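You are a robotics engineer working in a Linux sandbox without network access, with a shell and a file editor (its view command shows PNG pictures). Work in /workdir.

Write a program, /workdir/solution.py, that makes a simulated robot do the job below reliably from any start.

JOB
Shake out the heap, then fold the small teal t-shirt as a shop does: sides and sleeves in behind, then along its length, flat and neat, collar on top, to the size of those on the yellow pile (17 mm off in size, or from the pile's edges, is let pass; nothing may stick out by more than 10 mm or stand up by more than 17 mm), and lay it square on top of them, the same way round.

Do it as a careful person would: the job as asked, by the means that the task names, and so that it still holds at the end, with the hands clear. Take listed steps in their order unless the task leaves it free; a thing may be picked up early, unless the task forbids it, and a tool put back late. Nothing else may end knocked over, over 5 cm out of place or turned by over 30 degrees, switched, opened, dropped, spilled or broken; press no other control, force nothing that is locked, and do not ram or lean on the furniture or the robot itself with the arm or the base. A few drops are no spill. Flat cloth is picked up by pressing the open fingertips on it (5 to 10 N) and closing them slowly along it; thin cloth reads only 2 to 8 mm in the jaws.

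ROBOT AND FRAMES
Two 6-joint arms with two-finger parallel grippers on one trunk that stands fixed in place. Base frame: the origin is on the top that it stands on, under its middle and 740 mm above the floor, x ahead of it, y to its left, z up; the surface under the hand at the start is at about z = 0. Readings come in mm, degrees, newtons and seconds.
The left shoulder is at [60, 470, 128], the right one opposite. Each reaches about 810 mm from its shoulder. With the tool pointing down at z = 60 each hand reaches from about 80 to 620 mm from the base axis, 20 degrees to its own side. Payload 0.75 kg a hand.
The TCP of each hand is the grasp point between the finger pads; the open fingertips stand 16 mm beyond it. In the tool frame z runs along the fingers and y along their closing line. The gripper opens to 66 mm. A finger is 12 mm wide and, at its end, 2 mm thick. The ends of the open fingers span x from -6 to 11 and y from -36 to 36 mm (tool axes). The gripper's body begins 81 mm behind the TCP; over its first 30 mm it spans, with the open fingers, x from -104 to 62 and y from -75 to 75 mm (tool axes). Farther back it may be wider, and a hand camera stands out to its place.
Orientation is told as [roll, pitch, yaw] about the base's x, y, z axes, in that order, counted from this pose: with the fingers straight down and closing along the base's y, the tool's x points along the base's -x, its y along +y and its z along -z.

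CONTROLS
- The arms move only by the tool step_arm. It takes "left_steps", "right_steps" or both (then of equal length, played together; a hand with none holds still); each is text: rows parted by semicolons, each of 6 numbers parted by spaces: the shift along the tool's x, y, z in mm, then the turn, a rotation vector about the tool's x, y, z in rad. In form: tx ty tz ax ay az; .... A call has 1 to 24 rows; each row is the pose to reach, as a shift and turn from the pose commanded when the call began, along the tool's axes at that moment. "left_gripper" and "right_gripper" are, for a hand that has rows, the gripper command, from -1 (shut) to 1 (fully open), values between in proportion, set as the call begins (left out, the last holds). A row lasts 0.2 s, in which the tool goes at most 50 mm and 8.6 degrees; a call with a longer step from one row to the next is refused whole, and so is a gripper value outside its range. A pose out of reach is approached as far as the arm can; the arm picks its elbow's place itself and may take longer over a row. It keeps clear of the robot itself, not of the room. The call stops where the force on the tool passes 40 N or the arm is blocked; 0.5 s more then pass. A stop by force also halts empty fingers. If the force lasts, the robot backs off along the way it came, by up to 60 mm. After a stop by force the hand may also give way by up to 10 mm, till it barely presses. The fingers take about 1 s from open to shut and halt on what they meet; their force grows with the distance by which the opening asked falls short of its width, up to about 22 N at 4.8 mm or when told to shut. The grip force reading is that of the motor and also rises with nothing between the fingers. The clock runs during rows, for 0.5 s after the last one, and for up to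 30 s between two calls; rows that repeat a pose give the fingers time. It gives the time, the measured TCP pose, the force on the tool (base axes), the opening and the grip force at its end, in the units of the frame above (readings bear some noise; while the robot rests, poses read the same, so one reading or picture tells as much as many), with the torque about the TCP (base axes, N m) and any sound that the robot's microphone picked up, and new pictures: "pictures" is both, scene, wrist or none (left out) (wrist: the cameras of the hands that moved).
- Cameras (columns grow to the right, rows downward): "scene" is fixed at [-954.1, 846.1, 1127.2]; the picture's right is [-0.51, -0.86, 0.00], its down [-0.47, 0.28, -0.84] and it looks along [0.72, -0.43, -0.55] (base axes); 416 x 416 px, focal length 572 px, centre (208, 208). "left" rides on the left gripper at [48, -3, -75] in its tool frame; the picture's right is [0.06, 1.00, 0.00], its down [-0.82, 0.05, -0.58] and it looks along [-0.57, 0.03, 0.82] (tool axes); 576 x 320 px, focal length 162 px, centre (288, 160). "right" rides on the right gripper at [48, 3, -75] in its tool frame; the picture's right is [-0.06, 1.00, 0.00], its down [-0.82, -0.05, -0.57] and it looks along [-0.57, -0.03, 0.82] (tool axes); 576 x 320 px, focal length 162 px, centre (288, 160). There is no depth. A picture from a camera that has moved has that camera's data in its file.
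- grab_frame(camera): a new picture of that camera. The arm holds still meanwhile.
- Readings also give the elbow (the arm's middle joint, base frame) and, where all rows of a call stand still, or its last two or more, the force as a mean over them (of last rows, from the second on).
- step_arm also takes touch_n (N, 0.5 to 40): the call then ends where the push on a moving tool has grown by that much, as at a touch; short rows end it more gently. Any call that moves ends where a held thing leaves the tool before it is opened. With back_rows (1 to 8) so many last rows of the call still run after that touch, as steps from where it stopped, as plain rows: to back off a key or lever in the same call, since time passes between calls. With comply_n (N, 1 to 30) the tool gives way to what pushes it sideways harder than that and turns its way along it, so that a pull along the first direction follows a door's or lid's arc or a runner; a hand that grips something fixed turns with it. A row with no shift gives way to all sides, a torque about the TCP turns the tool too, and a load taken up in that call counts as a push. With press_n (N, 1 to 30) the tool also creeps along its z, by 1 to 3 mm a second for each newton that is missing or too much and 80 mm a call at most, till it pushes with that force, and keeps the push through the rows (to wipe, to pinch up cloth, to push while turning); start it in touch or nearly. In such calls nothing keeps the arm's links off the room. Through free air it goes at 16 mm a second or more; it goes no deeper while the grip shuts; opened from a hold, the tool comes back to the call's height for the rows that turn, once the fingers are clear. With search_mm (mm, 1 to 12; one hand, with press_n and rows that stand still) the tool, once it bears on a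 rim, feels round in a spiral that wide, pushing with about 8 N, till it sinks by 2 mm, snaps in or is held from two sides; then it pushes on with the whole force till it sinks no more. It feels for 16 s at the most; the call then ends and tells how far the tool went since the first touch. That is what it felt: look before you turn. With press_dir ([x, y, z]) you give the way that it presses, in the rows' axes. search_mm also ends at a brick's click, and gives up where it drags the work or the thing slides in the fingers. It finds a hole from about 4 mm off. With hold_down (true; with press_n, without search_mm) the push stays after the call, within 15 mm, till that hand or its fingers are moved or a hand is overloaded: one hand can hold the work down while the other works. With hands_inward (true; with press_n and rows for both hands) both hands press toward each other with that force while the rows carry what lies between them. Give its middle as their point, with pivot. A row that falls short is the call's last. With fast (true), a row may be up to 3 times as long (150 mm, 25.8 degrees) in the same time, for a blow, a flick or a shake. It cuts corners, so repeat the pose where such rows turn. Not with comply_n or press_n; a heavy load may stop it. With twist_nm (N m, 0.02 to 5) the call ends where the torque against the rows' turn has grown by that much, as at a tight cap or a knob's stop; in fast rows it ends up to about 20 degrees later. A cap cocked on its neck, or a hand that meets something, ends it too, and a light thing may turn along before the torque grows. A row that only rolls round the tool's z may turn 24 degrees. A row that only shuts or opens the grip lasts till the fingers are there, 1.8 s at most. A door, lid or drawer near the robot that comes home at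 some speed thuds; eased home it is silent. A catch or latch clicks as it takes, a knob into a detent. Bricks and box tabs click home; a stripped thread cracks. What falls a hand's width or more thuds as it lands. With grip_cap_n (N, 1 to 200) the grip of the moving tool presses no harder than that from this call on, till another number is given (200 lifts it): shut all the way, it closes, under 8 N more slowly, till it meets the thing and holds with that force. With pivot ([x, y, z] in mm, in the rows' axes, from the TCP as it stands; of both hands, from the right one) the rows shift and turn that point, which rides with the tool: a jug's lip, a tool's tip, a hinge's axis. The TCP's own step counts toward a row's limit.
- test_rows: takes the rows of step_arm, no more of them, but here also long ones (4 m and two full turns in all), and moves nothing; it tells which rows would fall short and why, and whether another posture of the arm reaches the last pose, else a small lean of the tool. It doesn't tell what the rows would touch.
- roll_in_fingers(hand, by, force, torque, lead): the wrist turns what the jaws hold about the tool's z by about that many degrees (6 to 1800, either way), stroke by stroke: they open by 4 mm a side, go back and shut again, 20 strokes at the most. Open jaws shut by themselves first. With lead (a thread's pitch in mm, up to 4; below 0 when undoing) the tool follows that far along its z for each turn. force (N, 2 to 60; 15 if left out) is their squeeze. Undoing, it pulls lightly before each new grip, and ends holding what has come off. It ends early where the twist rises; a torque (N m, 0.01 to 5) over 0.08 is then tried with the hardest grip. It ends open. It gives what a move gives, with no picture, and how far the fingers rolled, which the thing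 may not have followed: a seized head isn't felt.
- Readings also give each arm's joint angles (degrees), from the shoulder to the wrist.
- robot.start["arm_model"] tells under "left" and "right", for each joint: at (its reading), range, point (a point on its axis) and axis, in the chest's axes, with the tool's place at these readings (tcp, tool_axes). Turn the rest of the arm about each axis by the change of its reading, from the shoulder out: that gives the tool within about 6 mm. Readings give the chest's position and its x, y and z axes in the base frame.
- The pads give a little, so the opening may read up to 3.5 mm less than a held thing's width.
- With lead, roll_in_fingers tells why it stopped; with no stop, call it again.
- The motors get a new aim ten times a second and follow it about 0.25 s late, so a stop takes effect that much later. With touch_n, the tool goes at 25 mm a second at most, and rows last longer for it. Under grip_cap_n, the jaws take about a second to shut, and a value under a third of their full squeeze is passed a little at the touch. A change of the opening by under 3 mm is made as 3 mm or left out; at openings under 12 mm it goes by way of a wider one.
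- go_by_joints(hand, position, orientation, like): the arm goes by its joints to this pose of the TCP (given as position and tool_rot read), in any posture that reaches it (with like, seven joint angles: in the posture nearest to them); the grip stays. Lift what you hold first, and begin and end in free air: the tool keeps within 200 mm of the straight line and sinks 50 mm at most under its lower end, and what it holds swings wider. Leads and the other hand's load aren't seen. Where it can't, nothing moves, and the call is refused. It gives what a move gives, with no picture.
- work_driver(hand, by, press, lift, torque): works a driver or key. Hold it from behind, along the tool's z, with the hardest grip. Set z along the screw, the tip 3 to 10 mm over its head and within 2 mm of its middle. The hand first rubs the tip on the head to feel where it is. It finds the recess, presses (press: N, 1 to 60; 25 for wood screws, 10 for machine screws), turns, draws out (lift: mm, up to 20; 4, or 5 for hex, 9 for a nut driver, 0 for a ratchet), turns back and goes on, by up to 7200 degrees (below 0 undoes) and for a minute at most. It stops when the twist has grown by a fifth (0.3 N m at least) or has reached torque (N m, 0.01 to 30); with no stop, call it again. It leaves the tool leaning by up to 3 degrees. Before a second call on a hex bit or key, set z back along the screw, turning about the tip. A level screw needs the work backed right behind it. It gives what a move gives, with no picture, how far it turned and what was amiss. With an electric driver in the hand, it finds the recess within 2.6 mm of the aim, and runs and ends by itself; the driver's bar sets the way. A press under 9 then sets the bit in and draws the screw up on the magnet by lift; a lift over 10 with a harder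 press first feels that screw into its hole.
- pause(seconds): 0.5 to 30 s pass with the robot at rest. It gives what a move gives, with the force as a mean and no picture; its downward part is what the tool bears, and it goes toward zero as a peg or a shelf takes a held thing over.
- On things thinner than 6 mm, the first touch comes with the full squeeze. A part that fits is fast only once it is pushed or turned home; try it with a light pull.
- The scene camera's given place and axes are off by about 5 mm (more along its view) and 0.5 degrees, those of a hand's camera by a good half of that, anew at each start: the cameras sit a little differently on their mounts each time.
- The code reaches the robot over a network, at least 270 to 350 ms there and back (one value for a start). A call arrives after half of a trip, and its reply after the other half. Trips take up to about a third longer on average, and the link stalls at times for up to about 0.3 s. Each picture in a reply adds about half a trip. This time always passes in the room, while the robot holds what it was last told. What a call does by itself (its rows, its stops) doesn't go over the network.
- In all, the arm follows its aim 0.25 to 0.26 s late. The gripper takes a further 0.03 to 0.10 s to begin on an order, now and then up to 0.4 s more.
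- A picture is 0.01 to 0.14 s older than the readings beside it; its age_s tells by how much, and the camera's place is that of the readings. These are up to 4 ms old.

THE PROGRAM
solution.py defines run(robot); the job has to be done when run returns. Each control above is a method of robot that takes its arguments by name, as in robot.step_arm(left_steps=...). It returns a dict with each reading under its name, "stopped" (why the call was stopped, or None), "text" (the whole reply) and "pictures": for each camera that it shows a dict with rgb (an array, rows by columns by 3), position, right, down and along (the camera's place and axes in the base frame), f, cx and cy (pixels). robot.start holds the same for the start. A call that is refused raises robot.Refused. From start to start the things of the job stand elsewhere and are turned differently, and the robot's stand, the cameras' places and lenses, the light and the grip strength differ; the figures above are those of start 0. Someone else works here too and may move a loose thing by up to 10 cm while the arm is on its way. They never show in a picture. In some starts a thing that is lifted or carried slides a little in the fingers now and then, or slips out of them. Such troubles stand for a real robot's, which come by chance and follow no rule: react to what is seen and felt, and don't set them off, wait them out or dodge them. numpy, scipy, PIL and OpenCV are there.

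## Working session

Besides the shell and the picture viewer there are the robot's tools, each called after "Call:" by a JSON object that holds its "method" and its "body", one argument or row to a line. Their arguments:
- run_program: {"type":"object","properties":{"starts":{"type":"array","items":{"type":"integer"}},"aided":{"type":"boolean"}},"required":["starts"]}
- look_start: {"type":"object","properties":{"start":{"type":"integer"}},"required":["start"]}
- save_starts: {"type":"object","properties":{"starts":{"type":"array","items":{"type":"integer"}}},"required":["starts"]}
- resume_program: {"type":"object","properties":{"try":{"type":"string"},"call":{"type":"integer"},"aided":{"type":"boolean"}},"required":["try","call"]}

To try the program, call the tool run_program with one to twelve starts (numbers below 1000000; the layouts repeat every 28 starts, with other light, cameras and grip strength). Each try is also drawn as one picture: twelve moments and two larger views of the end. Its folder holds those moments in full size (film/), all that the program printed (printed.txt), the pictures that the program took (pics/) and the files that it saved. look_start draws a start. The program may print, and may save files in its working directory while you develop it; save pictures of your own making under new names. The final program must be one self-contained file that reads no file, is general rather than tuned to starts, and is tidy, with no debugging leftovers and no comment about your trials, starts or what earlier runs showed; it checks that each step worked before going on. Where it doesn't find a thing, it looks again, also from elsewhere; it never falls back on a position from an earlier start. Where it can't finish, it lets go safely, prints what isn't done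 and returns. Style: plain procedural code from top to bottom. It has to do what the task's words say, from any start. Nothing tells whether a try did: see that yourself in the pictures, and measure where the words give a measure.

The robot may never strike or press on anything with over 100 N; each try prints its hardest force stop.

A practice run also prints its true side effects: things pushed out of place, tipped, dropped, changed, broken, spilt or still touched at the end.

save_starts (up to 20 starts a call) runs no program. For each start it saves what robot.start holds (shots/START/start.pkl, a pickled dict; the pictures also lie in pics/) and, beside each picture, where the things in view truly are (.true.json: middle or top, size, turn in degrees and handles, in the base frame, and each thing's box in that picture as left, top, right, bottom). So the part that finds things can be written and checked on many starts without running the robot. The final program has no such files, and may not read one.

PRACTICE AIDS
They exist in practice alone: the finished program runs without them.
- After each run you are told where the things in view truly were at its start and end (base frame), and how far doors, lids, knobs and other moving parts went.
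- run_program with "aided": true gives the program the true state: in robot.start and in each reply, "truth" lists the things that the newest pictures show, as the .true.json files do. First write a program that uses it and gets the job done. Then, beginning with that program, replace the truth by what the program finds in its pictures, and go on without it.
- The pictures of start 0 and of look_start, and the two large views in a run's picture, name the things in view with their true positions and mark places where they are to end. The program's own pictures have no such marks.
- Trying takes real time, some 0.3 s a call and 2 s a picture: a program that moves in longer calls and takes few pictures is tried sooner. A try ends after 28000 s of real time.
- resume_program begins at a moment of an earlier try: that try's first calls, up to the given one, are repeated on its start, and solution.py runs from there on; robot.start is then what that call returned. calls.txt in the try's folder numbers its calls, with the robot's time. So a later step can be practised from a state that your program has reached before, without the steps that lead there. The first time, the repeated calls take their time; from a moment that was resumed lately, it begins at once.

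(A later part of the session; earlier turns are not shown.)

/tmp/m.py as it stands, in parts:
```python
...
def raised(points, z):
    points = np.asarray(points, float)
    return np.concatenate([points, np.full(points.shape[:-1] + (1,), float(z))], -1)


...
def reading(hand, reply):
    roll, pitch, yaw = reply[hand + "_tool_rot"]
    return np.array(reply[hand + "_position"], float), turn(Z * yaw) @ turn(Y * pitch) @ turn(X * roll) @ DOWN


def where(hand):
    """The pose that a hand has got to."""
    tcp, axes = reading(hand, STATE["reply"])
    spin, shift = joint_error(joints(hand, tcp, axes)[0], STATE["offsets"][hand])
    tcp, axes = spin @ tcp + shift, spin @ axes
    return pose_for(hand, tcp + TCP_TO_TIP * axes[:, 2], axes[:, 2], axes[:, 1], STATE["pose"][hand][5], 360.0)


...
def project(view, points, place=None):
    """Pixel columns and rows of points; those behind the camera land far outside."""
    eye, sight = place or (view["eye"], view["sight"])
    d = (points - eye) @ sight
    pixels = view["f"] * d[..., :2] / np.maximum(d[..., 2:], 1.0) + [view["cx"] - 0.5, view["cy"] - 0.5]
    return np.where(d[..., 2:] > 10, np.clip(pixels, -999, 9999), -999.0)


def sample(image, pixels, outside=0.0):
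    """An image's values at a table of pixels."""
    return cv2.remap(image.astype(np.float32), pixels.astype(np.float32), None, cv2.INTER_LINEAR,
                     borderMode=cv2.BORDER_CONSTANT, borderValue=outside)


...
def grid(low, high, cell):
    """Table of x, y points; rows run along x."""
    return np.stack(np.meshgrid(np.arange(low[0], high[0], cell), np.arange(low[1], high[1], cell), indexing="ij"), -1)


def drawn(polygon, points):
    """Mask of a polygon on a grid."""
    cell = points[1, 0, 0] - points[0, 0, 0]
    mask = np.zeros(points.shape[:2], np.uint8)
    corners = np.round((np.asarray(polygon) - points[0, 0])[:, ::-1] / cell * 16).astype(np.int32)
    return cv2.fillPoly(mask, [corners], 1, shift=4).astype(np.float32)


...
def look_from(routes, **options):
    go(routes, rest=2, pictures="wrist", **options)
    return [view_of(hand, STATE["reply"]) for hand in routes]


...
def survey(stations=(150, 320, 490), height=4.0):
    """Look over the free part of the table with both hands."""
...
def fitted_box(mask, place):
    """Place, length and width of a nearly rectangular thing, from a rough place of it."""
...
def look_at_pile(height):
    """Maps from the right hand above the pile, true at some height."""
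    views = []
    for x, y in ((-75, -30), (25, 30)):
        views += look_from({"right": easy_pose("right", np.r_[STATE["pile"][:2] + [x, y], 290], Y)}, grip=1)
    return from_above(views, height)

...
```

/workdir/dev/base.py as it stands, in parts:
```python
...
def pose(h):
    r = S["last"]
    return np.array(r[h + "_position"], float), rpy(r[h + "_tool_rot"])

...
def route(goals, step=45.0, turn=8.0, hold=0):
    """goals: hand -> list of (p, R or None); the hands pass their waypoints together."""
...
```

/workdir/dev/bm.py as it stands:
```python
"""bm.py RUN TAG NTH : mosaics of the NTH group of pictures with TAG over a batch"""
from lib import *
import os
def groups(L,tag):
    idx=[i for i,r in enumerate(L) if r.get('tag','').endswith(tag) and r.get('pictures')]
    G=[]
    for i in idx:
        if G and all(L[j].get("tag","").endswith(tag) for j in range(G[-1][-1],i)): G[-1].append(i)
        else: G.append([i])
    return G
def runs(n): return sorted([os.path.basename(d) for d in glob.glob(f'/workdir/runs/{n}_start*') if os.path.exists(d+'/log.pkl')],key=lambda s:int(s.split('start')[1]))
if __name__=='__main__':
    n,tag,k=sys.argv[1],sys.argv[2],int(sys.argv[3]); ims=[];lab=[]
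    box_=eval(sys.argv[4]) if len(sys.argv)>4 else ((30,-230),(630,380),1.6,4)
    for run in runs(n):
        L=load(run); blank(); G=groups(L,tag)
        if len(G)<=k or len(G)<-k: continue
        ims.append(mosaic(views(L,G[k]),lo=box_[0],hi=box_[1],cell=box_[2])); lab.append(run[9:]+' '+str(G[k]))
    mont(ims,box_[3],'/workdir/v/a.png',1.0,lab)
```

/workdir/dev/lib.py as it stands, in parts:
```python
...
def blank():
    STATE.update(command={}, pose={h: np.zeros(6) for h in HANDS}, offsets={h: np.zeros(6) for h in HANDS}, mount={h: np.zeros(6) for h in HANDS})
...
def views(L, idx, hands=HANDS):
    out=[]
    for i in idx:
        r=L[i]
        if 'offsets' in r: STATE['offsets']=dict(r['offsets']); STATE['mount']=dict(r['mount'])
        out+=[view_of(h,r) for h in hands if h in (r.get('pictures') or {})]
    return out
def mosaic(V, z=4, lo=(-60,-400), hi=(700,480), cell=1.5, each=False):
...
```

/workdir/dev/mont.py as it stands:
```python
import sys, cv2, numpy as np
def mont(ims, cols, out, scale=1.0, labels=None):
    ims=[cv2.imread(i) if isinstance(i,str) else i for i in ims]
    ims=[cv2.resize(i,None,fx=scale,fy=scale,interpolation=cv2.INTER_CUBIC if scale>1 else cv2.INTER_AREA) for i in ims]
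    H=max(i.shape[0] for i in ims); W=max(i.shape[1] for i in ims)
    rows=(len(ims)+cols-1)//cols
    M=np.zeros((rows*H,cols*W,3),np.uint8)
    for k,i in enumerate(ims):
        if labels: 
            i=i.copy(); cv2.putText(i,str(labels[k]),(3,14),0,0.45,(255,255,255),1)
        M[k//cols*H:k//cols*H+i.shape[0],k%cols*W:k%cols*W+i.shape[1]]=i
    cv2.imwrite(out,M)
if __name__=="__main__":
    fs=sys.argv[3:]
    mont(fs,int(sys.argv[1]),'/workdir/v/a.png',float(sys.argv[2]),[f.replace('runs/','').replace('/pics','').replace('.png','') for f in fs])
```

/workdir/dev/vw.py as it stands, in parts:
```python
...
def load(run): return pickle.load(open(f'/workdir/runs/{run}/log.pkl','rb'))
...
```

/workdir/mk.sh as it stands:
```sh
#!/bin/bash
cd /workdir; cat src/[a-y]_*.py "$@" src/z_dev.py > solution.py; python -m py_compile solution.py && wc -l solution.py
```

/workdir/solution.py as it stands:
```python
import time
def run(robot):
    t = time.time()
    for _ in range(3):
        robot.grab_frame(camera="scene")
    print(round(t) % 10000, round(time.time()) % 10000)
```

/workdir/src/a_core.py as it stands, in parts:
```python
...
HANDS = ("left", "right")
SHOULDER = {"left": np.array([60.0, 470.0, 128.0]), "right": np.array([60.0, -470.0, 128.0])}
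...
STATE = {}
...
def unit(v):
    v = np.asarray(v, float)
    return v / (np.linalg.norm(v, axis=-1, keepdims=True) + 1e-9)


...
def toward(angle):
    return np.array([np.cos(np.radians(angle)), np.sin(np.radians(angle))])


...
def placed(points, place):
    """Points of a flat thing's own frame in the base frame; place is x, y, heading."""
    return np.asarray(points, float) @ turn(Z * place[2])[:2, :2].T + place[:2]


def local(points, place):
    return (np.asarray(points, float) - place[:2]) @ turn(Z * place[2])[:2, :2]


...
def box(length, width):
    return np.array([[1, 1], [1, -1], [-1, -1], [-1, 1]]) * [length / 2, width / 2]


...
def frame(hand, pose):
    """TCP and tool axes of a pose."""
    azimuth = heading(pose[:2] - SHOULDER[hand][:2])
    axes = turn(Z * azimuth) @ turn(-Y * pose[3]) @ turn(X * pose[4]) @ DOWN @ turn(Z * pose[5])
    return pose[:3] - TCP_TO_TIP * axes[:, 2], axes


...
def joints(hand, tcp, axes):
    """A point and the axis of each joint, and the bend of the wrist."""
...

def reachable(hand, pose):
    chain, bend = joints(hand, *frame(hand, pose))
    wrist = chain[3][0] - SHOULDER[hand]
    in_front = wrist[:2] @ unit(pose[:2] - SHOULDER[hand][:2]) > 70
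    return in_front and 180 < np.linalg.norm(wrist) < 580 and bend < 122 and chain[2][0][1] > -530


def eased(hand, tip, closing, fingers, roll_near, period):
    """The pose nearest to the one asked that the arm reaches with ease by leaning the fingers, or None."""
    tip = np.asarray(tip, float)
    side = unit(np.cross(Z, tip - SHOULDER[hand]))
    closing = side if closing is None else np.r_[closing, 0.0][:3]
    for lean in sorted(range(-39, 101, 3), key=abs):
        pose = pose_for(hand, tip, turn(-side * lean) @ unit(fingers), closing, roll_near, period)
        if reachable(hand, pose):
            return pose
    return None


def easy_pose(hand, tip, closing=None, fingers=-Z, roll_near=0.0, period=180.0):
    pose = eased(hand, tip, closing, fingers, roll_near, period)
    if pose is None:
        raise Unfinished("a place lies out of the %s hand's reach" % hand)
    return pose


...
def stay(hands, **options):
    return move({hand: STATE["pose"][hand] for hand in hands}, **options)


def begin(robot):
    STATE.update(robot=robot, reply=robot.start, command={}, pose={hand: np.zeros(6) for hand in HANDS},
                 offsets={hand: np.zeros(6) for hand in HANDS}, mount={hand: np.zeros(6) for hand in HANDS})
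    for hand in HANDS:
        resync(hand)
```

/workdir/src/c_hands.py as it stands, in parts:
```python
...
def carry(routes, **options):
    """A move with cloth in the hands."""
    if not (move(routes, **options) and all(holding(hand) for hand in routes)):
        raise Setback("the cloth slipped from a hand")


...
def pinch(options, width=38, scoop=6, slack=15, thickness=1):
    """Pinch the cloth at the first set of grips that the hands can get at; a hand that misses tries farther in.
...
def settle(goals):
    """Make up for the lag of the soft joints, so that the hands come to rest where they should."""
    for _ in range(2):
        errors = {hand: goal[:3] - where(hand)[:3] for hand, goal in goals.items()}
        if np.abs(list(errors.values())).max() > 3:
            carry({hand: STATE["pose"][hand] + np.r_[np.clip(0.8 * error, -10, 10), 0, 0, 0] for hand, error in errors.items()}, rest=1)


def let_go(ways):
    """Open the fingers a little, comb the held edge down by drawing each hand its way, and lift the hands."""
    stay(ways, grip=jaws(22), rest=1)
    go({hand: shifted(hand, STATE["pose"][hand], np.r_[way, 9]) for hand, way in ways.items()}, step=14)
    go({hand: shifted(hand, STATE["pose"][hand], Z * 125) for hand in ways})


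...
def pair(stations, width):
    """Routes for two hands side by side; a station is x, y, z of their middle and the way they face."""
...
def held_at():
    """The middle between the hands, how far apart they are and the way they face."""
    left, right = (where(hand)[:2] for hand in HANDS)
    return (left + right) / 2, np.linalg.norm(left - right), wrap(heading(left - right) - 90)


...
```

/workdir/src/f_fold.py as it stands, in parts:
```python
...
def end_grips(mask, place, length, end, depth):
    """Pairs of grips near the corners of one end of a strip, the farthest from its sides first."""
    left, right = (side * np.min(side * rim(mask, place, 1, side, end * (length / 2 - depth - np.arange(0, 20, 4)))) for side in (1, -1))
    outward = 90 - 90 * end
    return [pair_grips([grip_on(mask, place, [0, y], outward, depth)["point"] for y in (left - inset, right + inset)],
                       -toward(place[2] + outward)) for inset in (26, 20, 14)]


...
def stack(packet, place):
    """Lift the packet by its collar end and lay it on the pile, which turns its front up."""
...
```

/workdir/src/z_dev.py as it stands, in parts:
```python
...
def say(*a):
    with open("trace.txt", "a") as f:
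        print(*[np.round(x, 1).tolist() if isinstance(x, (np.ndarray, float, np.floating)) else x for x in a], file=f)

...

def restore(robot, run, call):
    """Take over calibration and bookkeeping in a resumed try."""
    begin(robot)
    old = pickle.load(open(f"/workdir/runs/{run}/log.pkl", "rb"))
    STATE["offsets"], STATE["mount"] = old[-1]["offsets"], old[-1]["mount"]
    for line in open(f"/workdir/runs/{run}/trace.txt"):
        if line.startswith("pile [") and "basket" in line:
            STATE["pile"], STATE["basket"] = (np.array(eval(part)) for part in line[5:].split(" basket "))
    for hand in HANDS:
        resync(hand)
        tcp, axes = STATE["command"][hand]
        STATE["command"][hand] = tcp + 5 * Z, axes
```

```bash
cd /workdir && python - <<'E'
import pickle
L=pickle.load(open('runs/025_start129/log.pkl','rb'))
print([j['range'] for j in L[0]['arm_model']['right']['joints']] if isinstance(L[0]['arm_model']['right'],dict) and 'joints' in L[0]['arm_model']['right'] else L[0]['arm_model']['right'])
E
grep READY runs/025_start129/trace.txt runs/025_start135/trace.txt; cat dev/fv.py dev/rv.py dev/sv.py dev/vw.py | head -90
```

```text
{'at': [0.14, -3.74, 0.0, 99.17, -0.16, 85.43, -0.2], 'range': [[-175.0, 175.0], [-104.0, 70.0], [0.0, 0.0], [2.0, 178.0], [-175.0, 175.0], [-105.0, 126.0], [-175.0, 175.0]], 'point': [[60.0, -470.0, -48.0], [60.0, -470.0, 0.0], [60.0, -470.0, 0.0], [99.9, -469.9, 303.3], [299.0, -469.4, 284.3], [398.5, -469.2, 274.9], [396.9, -469.5, 170.1]], 'axis': [[0.0, 0.0, 1.0], [-0.0024, 1.0, 0.0], [0.0, 0.0, 0.0], [-0.0024, 1.0, 0.0], [0.9955, 0.0024, -0.0947], [-0.0027, 1.0, -0.0028], [-0.0152, -0.0029, -0.9999]], 'slides': [False, False, False, False, False, False, False], 'tcp': [395.6, -469.8, 75.1], 'tool_axes': [[-0.9999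, -0.0053, 0.0144], [-0.0053, 1.0, -0.0028], [-0.0144, -0.0028, -0.9999]]}
runs/025_start129/trace.txt:READY [154.7, 140.6, -19.1]
runs/025_start135/trace.txt:READY [159.6, 156.0, -21.2]
"""fv.py RUNDIR call:cam ... finger close-ups"""
from bm import *
L=load(sys.argv[1]); ims=[];lab=[]
for s in sys.argv[2:]:
    c,h=s.split(':'); h={'l':'left','r':'right'}[h]
    im=np.clip(bgr(L[int(c)]['pictures'][h])*1.5,0,255).astype(np.uint8)
    ims.append(cv2.resize(im[40:220,188:388],None,fx=1.3,fy=1.3,interpolation=cv2.INTER_CUBIC)); lab.append(s)
mont(ims,6,'/workdir/v/a.png',1.0,lab)
"""rv.py RUNDIR call:cam ... raw pictures"""
from bm import *
L=load(sys.argv[1]); ims=[];lab=[]
for s in sys.argv[2:]:
    c,h=s.split(':'); h={'l':'left','r':'right','s':'scene'}[h]
    im=np.clip(bgr(L[int(c)]['pictures'][h])*1.4,0,255).astype(np.uint8)
    t=colours(L[int(c)]['pictures'][h]['rgb'])['teal']; t=largest(t); r,k=np.nonzero(t)
    cy,cx=int((r.min()+r.max())/2),int((k.min()+k.max())/2); R=max(40,int(max(np.ptp(r)/.75,np.ptp(k))*0.58))
    M=np.float32([[200/R,0,200-200/R*cx],[0,200/R,150-200/R*cy]])
    ims.append(cv2.warpAffine(im,M,(400,300),flags=cv2.INTER_CUBIC)); lab.append(s)
mont(ims,4,'/workdir/v/a.png',1.0,lab)
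"""sv.py RUN [cell] [a,b]: all surveys of a run in the shirt's frame, with crease lines"""
from bm import *
ims=[];lab=[]
cell=float(sys.argv[2]) if len(sys.argv)>2 else 1.3
for run in sum([runs(n) for n in sys.argv[1].split(',')],[]):
    L=load(run); blank()
    R=[l for l in open(f'../runs/{run}/trace.txt') if l.startswith('READY')]
    if not R: continue
    place=np.array(eval(R[-1][6:]))
    for G in groups(L,'survey'):
        tag=L[G[0]]['tag']
        if 'spread' in tag or G[0]<3: continue
        V=views(L,G); z=12 if 'length' in tag else 5
        P=grid((-30,-200),(470,265),cell); X3=raised(placed(P,place),z); acc=0; W=0
        for v in V:
            px=project(v,X3); im=np.stack([sample(v['rgb'][...,k],px) for k in(2,1,0)],-1)
            d=X3-v['eye']; dist=np.linalg.norm(d,axis=-1)
            w=(sample(~grown(v['dark'],9),px)>.99)*((-d[...,2]/dist)**2/dist*300)**8
            acc=acc+im*w[...,None]; W=W+w
        im=np.ascontiguousarray(np.clip(acc/(W[...,None]+1e-20)*1.5,0,255).astype(np.uint8)[::-1,::-1])
        q=lambda x,y:(int((265-y)/cell),int((470-x)/cell))
        for y in (-93,93):
            for x in range(0,440,25): cv2.circle(im,q(x,y),1,(0,0,255),-1)
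        T=[t for i in G for t in L[i].get('truth') or [] if 'teal' in t['name']]
        ims.append(im); lab.append(run[:3]+' '+run[9:]+' @'+str(G[0])+(' top%d'%T[-1]['top_z'] if T else ''))
a,b=eval(sys.argv[3]) if len(sys.argv)>3 else (0,30)
mont(ims[a:b],int(sys.argv[4]) if len(sys.argv)>4 else 4,'/workdir/v/a.png',1.0,lab[a:b]); print(len(ims))
import sys, pickle, glob, numpy as np, cv2
sys.path.insert(0,'/workdir/dev')
from mont import mont
def load(run): return pickle.load(open(f'/workdir/runs/{run}/log.pkl','rb'))
def pics(run, cams=None):
    out=[]
    for i,r in enumerate(load(run)):
        for c,p in (r.get('pictures') or {}).items():
            if cams is None or c in cams: out.append((f'{run} {i+1} {c}',p))
    return out
def show(ps, cols=3, scale=1.0):
    mont([np.ascontiguousarray(p['rgb'][...,::-1]) for _,p in ps],cols,'/workdir/v/a.png',scale,[l for l,_ in ps])
def project(p, X):
    d=np.asarray(X,float)-p['position']
    z=d@p['along']
    z=np.where(z>1,z,1e-6)
    return np.stack([p['cx']+p['f']*(d@p['right'])/z, p['cy']+p['f']*(d@p['down'])/z],-1)
def ortho(p, z=0, x=(-150,800), y=(-750,750), res=2.5, grid=True):
    xs=np.arange(x[1],x[0],-res); ys=np.arange(y[1],y[0],-res)
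    X=np.stack(list(np.meshgrid(xs,ys,indexing='ij'))+[np.full((len(xs),len(ys)),z)],-1)
    uv=(project(p,X)-0.5).astype(np.float32)
    im=cv2.remap(np.ascontiguousarray(p['rgb'][...,::-1]),uv[...,0],uv[...,1],cv2.INTER_CUBIC)
    if grid:
        for gx in range(-100,801,100):
            for gy in range(-700,701,100):
                cv2.circle(im,(int((y[1]-gy)/res),int((x[1]-gx)/res)),1 if gx or gy else 3,(0,0,255),-1)
    return im
def box(t, top=True):
    a=np.radians(t['yaw']); u=np.array([np.cos(a),np.sin(a),0]); v=np.array([-np.sin(a),np.cos(a),0])
    c=np.array(t['centre'],float); c[2]=t['foot_top_z'][1 if top else 0]
    return np.array([c+sx*u*t['size'][0]/2+sy*v*t['size'][1]/2 for sx,sy in((1,1),(1,-1),(-1,-1),(-1,1))])
```

```bash
cd /workdir && python - <<'E'
import re
s=open('src/a_core.py').read()
s=s.replace('''def reachable(hand, pose):
    chain, bend = joints(hand, *frame(hand, pose))
    wrist = chain[3][0] - SHOULDER[hand]
    in_front = wrist[:2] @ unit(pose[:2] - SHOULDER[hand][:2]) > 70
    return in_front and 180 < np.linalg.norm(wrist) < 580 and bend < 122 and chain[2][0][1] > -530
''','''def reachable(hand, pose):
    """Whether an arm can take a pose; the right elbow must not swing back toward the wall."""
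    chain, bend = joints(hand, *frame(hand, pose))
    elbow, wrist = chain[2][0] - SHOULDER[hand], chain[3][0] - SHOULDER[hand]
    in_front = wrist[:2] @ unit(pose[:2] - SHOULDER[hand][:2]) > 70
    off_wall = hand == "left" or elbow[:2] @ unit(wrist[:2]) > -42
    return in_front and off_wall and 180 < np.linalg.norm(wrist) < 585 and bend < 122
''')
s=s.replace("range(-39, 101, 3)","range(-45, 101, 3)")
open('src/a_core.py','w').write(s)
E
cat > dev/zl.py <<'E'
def lay_on_pile(strip, place):
    go({"left": PARK["left"]})
    pile, pile_size = fitted_box(look_at_pile(PILE_TOP - 8)["pile"], STATE["pile"])
    STATE["pile"] = pile
    place, size = fitted_box(strip, place)
    say("piled", pile, pile_size, "strip", place, size)
    pinch(end_grips(strip, place, size[0], -1, V["depth"]), width=46, thickness=3)
    stay(HANDS, pictures="wrist")
    middle, width, _ = held_at()
    held = local(middle, place)
    inset = size[0] / 2 + held[0]
    hang = SHIRT_LENGTH - inset
    say("held", held, "inset", inset, "width", width)
    lift = [(*placed(held + [hang * x, 0], place), hang * z + 20, place[2]) for x, z in ((0.1, 0.15), (0.35, 0.55), (0.45, 1.0))]
    high = PILE_TOP + hang + 25
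    carry(pair(lift + [(300, 30, high, pile[2])], width), step=30, pictures="both")
    hem, end = V["hem"], FOLDED_SIZE[0] / 2 - inset
    upper = FOLDED_SIZE[0] - inset
    def at(x, z):
        return (*placed([x, -held[1]], pile), PILE_TOP + z, pile[2])
    routes = pair([at(hem, hang + 25)], width)
    carry(routes, step=30, rest=4)
    settle({hand: route[-1] for hand, route in routes.items()})
    stay(HANDS, pictures="both")
    down = np.linspace([hem - 45, hang - 20], [-FOLDED_SIZE[0] / 2 - V["over"], upper - V["low"]], 4)
    carry(pair([at(*p) for p in down], width), step=25, rest=1, pictures="both")
    over = np.linspace(down[-1], [end - 25, 48], 4)[1:]
    routes = pair([at(*p) for p in over] + [at(end, V["end"])], width)
    carry({hand: route[:2] for hand, route in routes.items()}, step=25, pictures="both")
    carry({hand: route[2:] for hand, route in routes.items()}, step=25, rest=1)
    settle({hand: route[-1] for hand, route in routes.items()})
    stay(HANDS, pictures="both")
    let_go(dict.fromkeys(HANDS, 28 * toward(pile[2])))
    go({"left": PARK["left"]})
    say("laid", *fitted_box(look_at_pile(PILE_TOP + 18)["shirt"], pile))


def stereo_views():
    for x, y, c in ((-90, 30, Y), (60, 0, Y), (0, 90, X)):
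        look_from({"right": easy_pose("right", np.r_[STATE["pile"][:2] + [x + 30, y], 210], c)}, grip=1, )
    stay(["right"], pictures="scene")
E
cat > dev/r2.py <<'E'
def run(robot):
    global V
    V = dict(depth=30, hem=82, over=10, low=12, end=24)
    restore(robot, "025_start129", 154)
    place = np.array([154.7, 140.6, -19.1])
    lay_on_pile(survey((190, 450))["shirt"], place)
    stereo_views()
E
cat > dev/dryZ.py <<'E'
import os
PILE=np.array(eval(os.environ.get("PILE","[185,-220,0]")),float)
def restore(robot,*a):
    begin(robot)
    STATE["pile"] = PILE.copy(); STATE["basket"]=np.array([350,500.,0])
    go({"left": easy_pose("left", [330, 230, 320], Y), "right": PARK["right"]})
def from_above(views,height=0):
    import inspect
    names=[f.function for f in inspect.stack()]
    AX=np.array([154.7, 140.6, -19.1]); SH=np.vstack([HALF_SHIRT,HALF_SHIRT[::-1]*[1,-1]])
    if "look_at_pile" in names: P=placed(box(222,184),PILE)
    else: P=placed(np.clip(SH,[0,-93],[999,93]),AX)
    m=drawn(P, TABLE)>0
    return {"shirt":m,"footprint":m,"pile":m,"print":m&False}
E
sed -i 's/^def restore(robot, run, call):/def restore0(robot, run, call):/' src/z_dev.py; echo 'if "restore" not in globals(): restore = restore0' >> src/z_dev.py
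./mk.sh dev/zl.py dev/r2.py dev/dryZ.py && time PILE=[138,-254,-8] python dev/fake.py 015_start1 0
```

```text
1397 solution.py
EXC ^^^^^^^^^^^^^^
  File "/workdir/solution.py", line 1284, in lay_on_pile
    routes = pair([at(hem, hang + 25)], width)
  File "/workdir/solution.py", line 677, in pair
    raise Unfinished("the hands cannot carry the shirt there together")
Unfinished: the hands cannot carry the shirt there together

[1] dry>restore t=1.8 real=0 l:[330, 230, 320, 0, 0, -42] F[-1, 0, 0] o66.0 g0 r:[330, -300, 280, 0, 0, 0] F[0, 0, 0] o66.0 g0 
[2] dry>survey t=4.4 real=0 l:[450, 220, 300, 9, 0, -32] F[-1, 0, 0] o66 g0 r:[450, -40, 300, 33, 0, 43] F[0, 0, 0] o66 g0 
[3] dry>survey t=6.8 real=0 l:[190, 220, 300, 0, 0, -63] F[-1, 0, 0] o66 g0 r:[190, -40, 300, 3, 0, 73] F[0, 0, 0] o66 g0 
[4] dry>lay_on_pile t=8.8 real=0 l:[330, 400, 280, 0, 0, 0] F[-1, 0, 0] o66 g0 
[5] lay_on_pile>look_at_pile t=11.4 real=0 r:[63, -284, 290, -18, 0, 89] F[0, 0, 0] o66 g0 
[6] lay_on_pile>look_at_pile t=13.2 real=0 r:[163, -224, 290, 0, 0, 67] F[0, 0, 0] o66 g0 
piled [138.0, -254.1, -7.9] [223.9, 185.7] strip [364.2, 68.0, -19.2] [432.9, 188.6]
[7] dry>lay_on_pile>pinch t=16.8 real=1 l:[203, 194, 130, 24, -15, 42] F[-1, 0, 0] o46.0 g0 r:[158, 70, 130, 18, -6, 1] F[0, 0, 0] o46.0 g0 
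[8] dry>lay_on_pile>pinch>nip t=18.6 real=1 l:[185, 199, 32, 24, -15, 42] F[-1, 0, 0] o46.0 g0 r:[141, 75, 32, 18, -6, 1] F[0, 0, 0] o46.0 g0 
[9] dry>lay_on_pile>pinch>nip t=20.0 real=1 l:[186, 199, 5, 24, -15, 42] F[-1, 0, 0] o46.0 g0 r:[142, 74, 5, 18, -6, 1] F[0, 0, 0] o46.0 g0 
[10] dry>lay_on_pile>pinch>nip t=21.4 real=1 l:[190, 198, 5, 24, -15, 42] F[-1, 0, 0] o46.0 g0 r:[145, 73, 5, 18, -6, 1] F[0, 0, 0] o46.0 g0 
[11] dry>lay_on_pile>pinch>nip t=23.6 real=1 l:[212, 191, 5, 24, -15, 42] F[-1, 0, 0] o3.0 g0 r:[168, 68, 5, 18, -6, 1] F[0, 0, 0] o3.0 g0 
[12] dry>lay_on_pile t=24.6 real=1 l:[212, 191, 5, 24, -15, 42] F[-1, 0, 0] o3.0 g0 r:[168, 68, 5, 18, -6, 1] F[0, 0, 0] o3.0 g0 
held [-184.8, 0.5] inset 31.7 width 131.1
[13] dry>lay_on_pile t=29.6 real=1 l:[309, 96, 483, 48, -16, 27] F[-1, 0, 0] o3.0 g0 r:[291, -36, 483, 53, 8, -12] F[0, 0, 0] o3.0 g0 
Traceback (most recent call last):
  File "/workdir/solution.py", line 1377, in run
    main(Spy(robot))
    ~~~~^^^^^^^^^^^^
  File "/workdir/solution.py", line 1310, in run
    lay_on_pile(survey((190, 450))["shirt"], place)
    ~~~~~~~~~~~^^^^^^^^^^^^^^^^^^^^^^^^^^^^^^^^^^^^
  File "/workdir/solution.py", line 1284, in lay_on_pile
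    routes = pair([at(hem, hang + 25)], width)
  File "/workdir/solution.py", line 677, in pair
    raise Unfinished("the hands cannot carry the shirt there together")
Unfinished: the hands cannot carry the shirt there together


real	0m4.593s
user	0m4.548s
sys	0m0.124s
```

```bash
cd /workdir && python - <<'E'
import pickle
L=pickle.load(open('runs/025_start129/log.pkl','rb'))
for i in (154,169,173):
    for t in L[i].get('truth') or []: 
        if 'basket' not in t['name']: print(i,t)
E
grep -h "^piled\|^strip\|^laid" runs/025_*/trace.txt
```

```text
154 {'name': 'small teal t-shirt', 'centre': [353.0, 77.0, 7.0], 'corners': [[537.0, -85.0, 13.0], [593.0, 85.0, 4.0], [219.0, 223.0, 13.0], [143.0, 52.0, 8.0]], 'top_z': 30.0, 'own_corners': [[583.0, 60.0, 15.0], [536.0, -41.0, 19.0], [265.0, 156.0, 13.0], [265.0, 84.0, 29.0]], 'lies_open': 0.57, 'neck': [169.0, 135.0, 2.0]}
154 {'name': 'folded yellow t-shirt', 'centre': [138.0, -254.0, 39.0], 'size': [189.0, 229.0, 21.0], 'yaw': -98.0, 'tilt': 0, 'foot_top_z': [29.0, 50.0]}
154 {'name': 'folded yellow t-shirt', 'centre': [136.0, -257.0, 18.0], 'size': [189.0, 229.0, 21.0], 'yaw': -100.0, 'tilt': 0, 'foot_top_z': [6.0, 30.0]}
154 {'name': 'right ironing board', 'centre': [135.0, -251.0, 4.0], 'size': [240.0, 280.0, 8.0], 'yaw': -99.0, 'tilt': 0, 'foot_top_z': [0.0, 8.0]}
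169 {'name': 'small teal t-shirt', 'centre': [274.0, 106.0, 12.0], 'corners': [[330.0, -13.0, 21.0], [398.0, 177.0, 18.0], [214.0, 233.0, 29.0], [145.0, 43.0, 8.0]], 'top_z': 38.0, 'own_corners': [[200.0, 210.0, 10.0], [162.0, 89.0, 7.0], [263.0, 156.0, 11.0], [263.0, 85.0, 25.0]], 'lies_open': 0.3, 'neck': [168.0, 133.0, 2.0]}
169 {'name': 'folded yellow t-shirt', 'centre': [138.0, -254.0, 39.0], 'size': [189.0, 229.0, 21.0], 'yaw': -98.0, 'tilt': 0, 'foot_top_z': [29.0, 50.0]}
169 {'name': 'folded yellow t-shirt', 'centre': [136.0, -257.0, 18.0], 'size': [189.0, 229.0, 21.0], 'yaw': -100.0, 'tilt': 0, 'foot_top_z': [6.0, 30.0]}
169 {'name': 'right ironing board', 'centre': [135.0, -251.0, 4.0], 'size': [240.0, 280.0, 8.0], 'yaw': -99.0, 'tilt': 0, 'foot_top_z': [0.0, 8.0]}
173 {'name': 'small teal t-shirt', 'centre': [274.0, 106.0, 12.0], 'corners': [[330.0, -13.0, 21.0], [398.0, 177.0, 18.0], [214.0, 233.0, 29.0], [145.0, 43.0, 8.0]], 'top_z': 38.0, 'own_corners': [[200.0, 210.0, 10.0], [162.0, 89.0, 7.0], [263.0, 156.0, 11.0], [263.0, 85.0, 25.0]], 'lies_open': 0.3, 'neck': [168.0, 133.0, 2.0]}
173 {'name': 'folded yellow t-shirt', 'centre': [138.0, -254.0, 39.0], 'size': [189.0, 229.0, 21.0], 'yaw': -98.0, 'tilt': 0, 'foot_top_z': [29.0, 50.0]}
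173 {'name': 'folded yellow t-shirt', 'centre': [136.0, -257.0, 18.0], 'size': [189.0, 229.0, 21.0], 'yaw': -100.0, 'tilt': 0, 'foot_top_z': [6.0, 30.0]}
173 {'name': 'right ironing board', 'centre': [135.0, -251.0, 4.0], 'size': [240.0, 280.0, 8.0], 'yaw': -99.0, 'tilt': 0, 'foot_top_z': [0.0, 8.0]}
strip [377.2, 123.6, -17.8] [433.1, 196.8]
piled [156.0, -165.1, 0.4] [213.7, 183.3] packet [270.7, 157.6, -16.6] [223.1, 203.1]
laid [122.3, -166.2, 11.7] [186.7, 223.8]
strip [367.7, 75.1, -20.8] [429.8, 201.7]
piled [132.7, -253.5, -8.5] [207.2, 174.7] packet [265.8, 115.2, -17.9] [219.4, 211.1]
strip [375.5, 87.9, -19.4] [417.9, 211.5]
piled [170.8, -203.1, -12.5] [215.5, 173.7] packet [268.1, 122.2, -18.3] [221.3, 217.9]
strip [372.9, 80.8, -20.3] [434.7, 196.5]
piled [151.0, -181.3, -16.1] [215.6, 173.7] packet [265.3, 120.3, -20.1] [214.3, 202.9]
```

```bash
cd /workdir/dev && python - <<'E'
from bm import *
ims=[];lab=[]
for run,idx,z in (('025_start129',[153,154],6),('025_start129',[168,169],14),('025_start135',[166,167],6),('025_start135',[181,182],14)):
    L=load(run); blank(); V=views(L,idx)
    ims.append(mosaic(V,z,(90,-110),(640,300),1.1)); lab.append(run+str(idx))
mont(ims,4,'/workdir/v/a.png',1.0,lab)
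E
```

```text
(no output)
```

View /workdir/v/a.png

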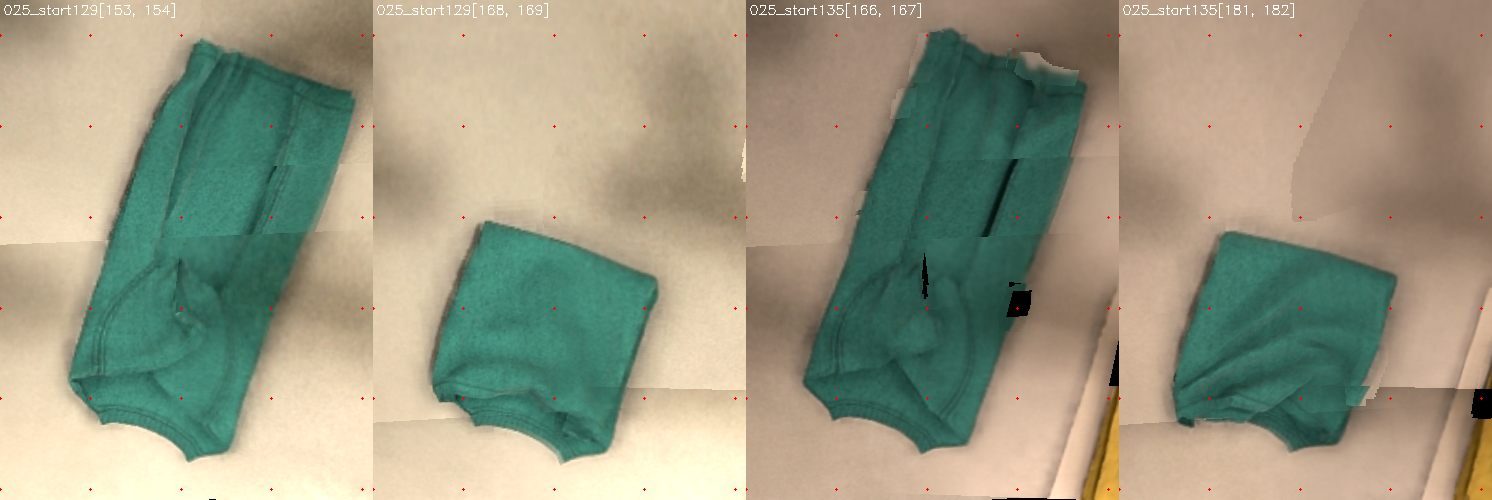

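```bash
cd /workdir/dev && python - <<'E'
from bm import *
ims=[];lab=[]
for run,idx in (('025_start129',[172,173,174]),('025_start135',[184,185]),('025_start130',[160,161])):
    L=load(run); blank(); V=views(L,idx)
    T=[t for i in idx for t in L[i].get('truth') or [] if 'yellow' in t['name']]
    t=max(T,key=lambda t:t['centre'][2]); c=np.array(t['centre'][:2]); pl=np.r_[c,t['yaw']+90]
    for v in V[:2]:
        cell=0.9; P=grid((-160,-140),(160,140),cell); X3=raised(placed(P,pl),40)
        px=project(v,X3); im=np.stack([sample(v['rgb'][...,k],px) for k in(2,1,0)],-1)
        im=np.ascontiguousarray(np.clip(im*1.2,0,255).astype(np.uint8)[::-1,::-1])
        q=lambda x,y:(int((140-y)/cell),int((160-x)/cell))
        cv2.rectangle(im,q(114.5,94.5),q(-114.5,-94.5),(255,0,0),1)
        e=local(v['eye'][:2],pl); cv2.circle(im,q(*e),4,(0,0,255),-1)
        ims.append(im); lab.append(run[4:])
mont(ims,6,'/workdir/v/a.png',0.85,lab)
E
```

```text
(no output)
```

View /workdir/v/a.png

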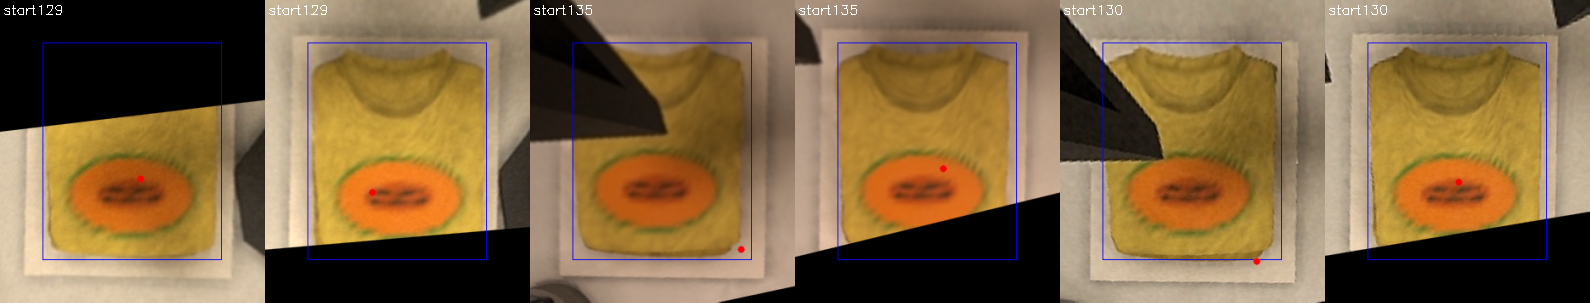

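```bash
cd /workdir/dev && cat fz.py; python fz.py 025_start135 168 181; python fz.py 025_start129 155 166; grep -h "hem held" ../runs/025_*/trace.txt; ls ../runs/025_start135/film ../runs/025_start135/pics | head -30
```

```text
"""fz.py RUNDIR a b : finger tips (shirt frame if READY) for calls a..b"""
from bm import *
def show(run,a,b):
  L=load(run); blank()
  R=[l for l in open(f'../runs/{run}/trace.txt') if l.startswith('READY')]
  place=np.array(eval(R[-1][6:])) if R else np.zeros(3)
  for i,r in enumerate(L):
    if a<=i<=b and 'offsets' in r:
        STATE['reply']=r; STATE['offsets']=r['offsets']; out=[]
        for h in HANDS:
            if h+'_steps' in r['args']:
                STATE['pose'][h]=np.zeros(6); p=where(h); ax=frame(h,p)[1]; w=r[h+'_opening']/2+1
                f=[p[:3]+s*w*ax[:,1] for s in(1,-1)]
                out.append(h[0]+' '+' '.join(str(np.r_[local(q[:2],place),q[2]].round().astype(int).tolist()).replace(' ','') for q in f)+' c%.0f Fz%.0f o%.1f'%(abs(ax[2,0])*6,r[h+'_contact_force'][2],r[h+'_opening']))
        print(i,r['tag'][-12:],*out)
if __name__=='__main__': show(sys.argv[1],int(sys.argv[2]),int(sys.argv[3]))
168 length>pinch l [444,91,121] [403,73,113] c4 Fz-2 o43.8 r [410,-51,121] [456,-49,119] c3 Fz0 o44.0
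169 th>pinch>nip l [459,96,25] [418,78,17] c4 Fz1 o43.8 r [426,-50,30] [472,-49,26] c3 Fz0 o44.0
170 th>pinch>nip l [471,95,16] [428,78,11] c4 Fz4 o44.0 r [430,-49,12] [475,-48,8] c3 Fz6 o43.8
171 th>pinch>nip l [467,95,16] [426,78,11] c4 Fz8 o43.3 r [430,-50,11] [475,-48,7] c3 Fz11 o43.8
172 th>pinch>nip l [461,95,16] [420,78,10] c4 Fz10 o43.3 r [427,-51,11] [473,-49,7] c3 Fz5 o44.2
173 th>pinch>nip l [461,95,16] [420,78,10] c4 Fz9 o43.3 r [425,-53,11] [471,-51,8] c3 Fz7 o44.0
174 th>pinch>nip l [424,80,11] [420,78,11] c4 Fz9 o2.2 r [419,-50,10] [423,-50,10] c3 Fz8 o2.2
175 fold_length l [26,75,29] [22,75,28] c2 Fz4 o2.2 r [32,-53,27] [36,-53,27] c2 Fz4 o1.5
176 ength>settle l [24,75,28] [20,75,28] c2 Fz-1 o2.2 r [30,-56,25] [34,-56,25] c2 Fz-1 o1.5
177 ength>settle l [26,74,31] [22,73,31] c2 Fz-2 o2.2 r [30,-59,24] [33,-59,24] c2 Fz-3 o1.5
178 ength>let_go l [36,74,31] [12,73,31] c2 Fz-2 o22.2 r [19,-60,24] [43,-59,24] c2 Fz1 o21.6
179 ength>let_go l [18,71,41] [-6,70,41] c2 Fz-2 o22.2 r [-8,-62,35] [16,-60,35] c2 Fz-3 o21.6
180 ength>let_go l [11,72,160] [-13,71,160] c2 Fz-3 o22.2 r [-11,-58,151] [12,-57,152] c2 Fz-4 o21.6
181 ength>survey l [-60,86,289] [-35,22,288] c0 Fz-6 o65.8 r [36,-152,281] [62,-214,280] c0 Fz-4 o65.8
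155 length>pinch l [439,76,123] [397,60,116] c4 Fz-2 o44.0 r [397,-69,123] [443,-76,120] c3 Fz-2 o44.0
156 th>pinch>nip l [454,78,25] [411,63,19] c4 Fz1 o44.0 r [414,-69,26] [459,-76,22] c2 Fz0 o44.0
157 th>pinch>nip l [461,77,15] [418,62,9] c4 Fz4 o44.1 r [416,-69,11] [462,-76,7] c2 Fz2 o44.0
158 th>pinch>nip l [460,77,14] [417,62,9] c4 Fz7 o43.6 r [417,-68,11] [462,-75,7] c2 Fz11 o43.6
159 th>pinch>nip l [454,78,15] [412,63,9] c4 Fz8 o43.5 r [417,-68,10] [462,-75,6] c2 Fz8 o44.0
160 th>pinch>nip l [454,78,15] [412,63,9] c4 Fz10 o43.6 r [414,-70,10] [460,-76,7] c2 Fz8 o44.3
161 th>pinch>nip l [416,62,10] [412,61,9] c4 Fz9 o2.3 r [410,-69,10] [415,-69,10] c2 Fz9 o2.6
162 fold_length l [39,75,29] [35,76,29] c2 Fz3 o2.1 r [30,-53,29] [34,-54,29] c2 Fz3 o2.5
163 ength>settle l [36,75,29] [32,75,29] c2 Fz-2 o2.1 r [29,-56,26] [33,-57,26] c2 Fz1 o2.5
164 ength>settle l [35,75,30] [31,75,30] c2 Fz-4 o2.1 r [28,-59,25] [33,-59,25] c2 Fz-2 o2.5
165 ength>let_go l [45,75,31] [21,76,31] c2 Fz-3 o22.1 r [18,-60,25] [41,-61,25] c2 Fz-4 o21.4
166 ength>let_go l [25,72,43] [1,73,43] c2 Fz-2 o22.1 r [-9,-60,36] [14,-61,36] c2 Fz-2 o21.4
hem held [193.3, 12.5] 100.9 -6.3 end [-194.4, 12.0]
hem held [190.8, -5.8] 130.7 1.3 end [-189.8, -5.3]
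hem held [184.6, -6.5] 140.9 -1.7 end [-185.8, -9.0]
hem held [195.6, 4.4] 129.2 -1.2 end [-198.0, 4.2]
../runs/025_start135/film:
00_0s.png
01_32s.png
02_63s.png
03_88s.png
04_116s.png
05_147s.png
06_197s.png
07_247s.png
08_314s.png
09_389s.png
10_491s.png
11_518s.png

../runs/025_start135/pics:
000_left.json
000_left.png
000_right.json
000_right.png
000_scene.json
000_scene.png
001_left.json
001_left.png
001_right.json
001_right.png
002_left.json
002_left.png
002_right.json
002_right.png
004_left.json
```

```bash
cd /workdir/dev && cat bm.py | head -20; cat > nips.py <<'E'
"""nips.py NNN: landing of the inner finger along the inward way, relative to its target"""
from bm import *
for run in runs(sys.argv[1]):
    L=load(run); blank(); i=0
    while i<len(L):
        if not L[i].get('tag','').endswith('nip'): i+=1; continue
        j=i
        while L[j]['args'].get('left_gripper',L[j]['args'].get('right_gripper'))!=-1: j+=1
        for h in HANDS:
            if h+'_steps' not in L[i]['args']: continue
            def W(k):
                STATE['reply']=L[k]; STATE['offsets']=L[k]['offsets']; STATE['pose'][h]=np.zeros(6); return where(h)
            def row(k): return reading(h,L[k-1])[1]@np.array(L[k]['args'][h+'_steps'].split(';')[-1].split(),float)[:3]
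            inw=unit(row(j)*[1,1,0]); p0=W(i); ax=frame(h,p0)[1]
            w=L[i][h+'_opening']/2
            tgt=(p0[:3]+row(i+1))@inw+4
            cant=np.degrees(np.arcsin(ax[2,1]*np.sign(ax[:,1]@inw)))
            rad=unit(np.r_[p0[:2]-SHOULDER[h][:2],0])
            tag=L[i]['tag'].split('>'); tag=[t for t in tag if t not in('pinch','nip','turn_over','spread','lay_better')][-1][-11:]
            print(run[-3:],i,tag,h[0],'d%d'%np.linalg.norm(p0[:2]-SHOULDER[h][:2]),'rad%+.1f'%(rad@inw),'cant%d'%cant,'x',[int(W(k)[:3]@inw-tgt) for k in range(i,j)],int(W(j)[:3]@inw-tgt-w),'z',[int(W(k)[2]) for k in (i+1,j-1,j)],'o',L[j][h+'_opening'],L[j+1][h+'_opening'])
        i=j+1
E
python nips.py 025 > /tmp/nips.txt; wc -l /tmp/nips.txt; grep "fold_\|stack" /tmp/nips.txt | sort -k3,4 | tr -d ',' 
```

```text
"""bm.py RUN TAG NTH : mosaics of the NTH group of pictures with TAG over a batch"""
from lib import *
import os
def groups(L,tag):
    idx=[i for i,r in enumerate(L) if r.get('tag','').endswith(tag) and r.get('pictures')]
    G=[]
    for i in idx:
        if G and all(L[j].get("tag","").endswith(tag) for j in range(G[-1][-1],i)): G[-1].append(i)
        else: G.append([i])
    return G
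def runs(n): return sorted([os.path.basename(d) for d in glob.glob(f'/workdir/runs/{n}_start*') if os.path.exists(d+'/log.pkl')],key=lambda s:int(s.split('start')[1]))
if __name__=='__main__':
    n,tag,k=sys.argv[1],sys.argv[2],int(sys.argv[3]); ims=[];lab=[]
    box_=eval(sys.argv[4]) if len(sys.argv)>4 else ((30,-230),(630,380),1.6,4)
    for run in runs(n):
        L=load(run); blank(); G=groups(L,tag)
        if len(G)<=k or len(G)<-k: continue
        ims.append(mosaic(views(L,G[k]),lo=box_[0],hi=box_[1],cell=box_[2])); lab.append(run[9:]+' '+str(G[k]))
    mont(ims,box_[3],'/workdir/v/a.png',1.0,lab)
164 /tmp/nips.txt
126 134 fold_left l d341 rad-0.4 cant5 x [-6 -5 -5 -5 0] 8 z [5 5 5] o 1.6 1.6
126 147 fold_left l d617 rad+0.1 cant5 x [-2 -3 -2 -2] -5 z [10 9 11] o 3.5 3.1
129 129 fold_left l d345 rad-0.3 cant5 x [-5 -5 -2 -2] 1 z [5 3 3] o 1.9 1.9
129 142 fold_left l d620 rad+0.2 cant5 x [-3 -5 -4 -3 0] 5 z [5 5 6] o 3.0 2.9
130 118 fold_left l d606 rad+0.2 cant6 x [-3 -4 -4 -2 -2 1] 11 z [2 2 2] o 1.8 1.8
130 133 fold_left l d352 rad-0.3 cant5 x [-1 -4 0] -5 z [5 1 1] o 1.8 1.8
135 142 fold_left l d347 rad-0.4 cant5 x [-5 -6 0] -3 z [5 3 4] o 2.2 2.0
135 154 fold_left l d624 rad+0.2 cant5 x [-5 -4 -3 -2 0] 1 z [7 7 8] o 2.0 2.0
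126 161 fold_length l d655 rad-0.8 cant-10 x [-1 -5 -2 4 4] 3 z [16 16 13] o 2.0 2.0
129 156 fold_length l d663 rad-0.8 cant-7 x [0 -6 -5 0 0] -1 z [12 11 9] o 2.3 2.1
130 145 fold_length l d657 rad-0.8 cant-10 x [0 -4 -3 0 0] -2 z [8 8 5] o 2.1 2.1
135 169 fold_length l d666 rad-0.8 cant-9 x [2 -7 -4 0 1] 0 z [13 13 11] o 2.2 2.2
126 161 fold_length r d702 rad-0.2 cant-1 x [-3 -3 -3 -2 0] 0 z [15 15 15] o 1.6 1.6
129 156 fold_length r d626 rad-0.4 cant4 x [0 -3 -4 -3 -1] 1 z [8 8 10] o 2.6 2.5
130 145 fold_length r d641 rad-0.5 cant3 x [-5 -6 -6 -5 0] 5 z [5 5 6] o 2.4 2.4
135 169 fold_length r d651 rad-0.5 cant4 x [-1 -5 -5 -2 0] 3 z [9 9 10] o 2.2 1.5
126 113 fold_right l d550 rad-1.0 cant3 x [-3 -3 -3 0] 1 z [12 12 10] o 0.4 0.4
126 119 fold_right l d546 rad-1.0 cant3 x [-1 -9 -5 0 2] 9 z [30 30 7] o 2.0 2.0
128 92 fold_right l d592 rad-1.0 cant-5 x [-3 -3 -2 4] 4 z [10 9 10] o 1.3 0.0
129 115 fold_right l d598 rad-1.0 cant-3 x [1 -4 -2 4] 3 z [6 6 6] o 2.3 2.1
130 105 fold_right l d595 rad-1.0 cant-3 x [0 -5 -3 4] 7 z [11 11 6] o 2.1 2.1
131 116 fold_right l d607 rad-1.0 cant-3 x [-5 -5 -3 4] 4 z [13 13 13] o 0.0 0.0
131 122 fold_right l d606 rad-1.0 cant-3 x [-4 -6 -2 4] 4 z [13 13 13] o 0.0 0.0
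135 128 fold_right l d585 rad-1.0 cant-4 x [1 -6 -4 3] 4 z [10 10 10] o 2.2 2.0
126 113 fold_right r d557 rad+0.9 cant5 x [-2 -3 -3 2] 5 z [6 6 7] o 0.0 0.0
126 119 fold_right r d557 rad+0.9 cant3 x [-5 -4 1 4 4] 6 z [12 6 7] o 2.3 2.3
128 92 fold_right r d541 rad+0.9 cant4 x [-5 -1 -2 2] 4 z [12 4 5] o 2.2 2.2
129 115 fold_right r d531 rad+0.8 cant5 x [-1 -2 -2 0] 2 z [6 5 5] o 2.2 2.1
130 105 fold_right r d541 rad+0.8 cant5 x [-6 -2 -1 1] 4 z [12 1 1] o 2.1 2.1
131 116 fold_right r d534 rad+0.8 cant5 x [-4 -3 -3 0] 4 z [5 3 3] o 1.8 1.8
135 128 fold_right r d537 rad+0.9 cant5 x [1 -4 -4 2] 6 z [4 4 4] o 2.0 2.0
126 179 stack l d256 rad+0.8 cant6 x [0 1 1] -6 z [9 9 12] o 3.5 3.5
129 176 stack l d290 rad+0.7 cant6 x [-3 -2 -2 -1 0 0 0] 0 z [7 8 10] o 4.3 4.3
130 163 stack l d297 rad+0.7 cant6 x [-5 -4 -4 -1] 1 z [5 5 5] o 3.1 3.1
135 187 stack l d262 rad+0.9 cant20 x [-7 -5 -3 -1 -1 -1 0] 0 z [12 10 7] o 3.3 3.3
126 179 stack r d597 rad-0.1 cant19 x [-1 -2 -2] -5 z [21 21 12] o 0.0 0.0
126 184 stack r d592 rad-0.0 cant20 x [4 -10 -10 -10 -10 -10 -9] 26 z [23 23 14] o 2.3 2.3
129 176 stack r d552 rad-0.2 cant19 x [-1 -4 -3 -3 -3 -3 -2] 12 z [21 21 17] o 2.2 2.2
130 163 stack r d565 rad-0.0 cant28 x [0 -3 0 0] 0 z [15 10 1] o 2.4 2.4
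135 187 stack r d570 rad-0.3 cant18 x [-3 -3 -3 -3 -3 -3 -3] 18 z [12 12 9] o 4.2 4.2
```

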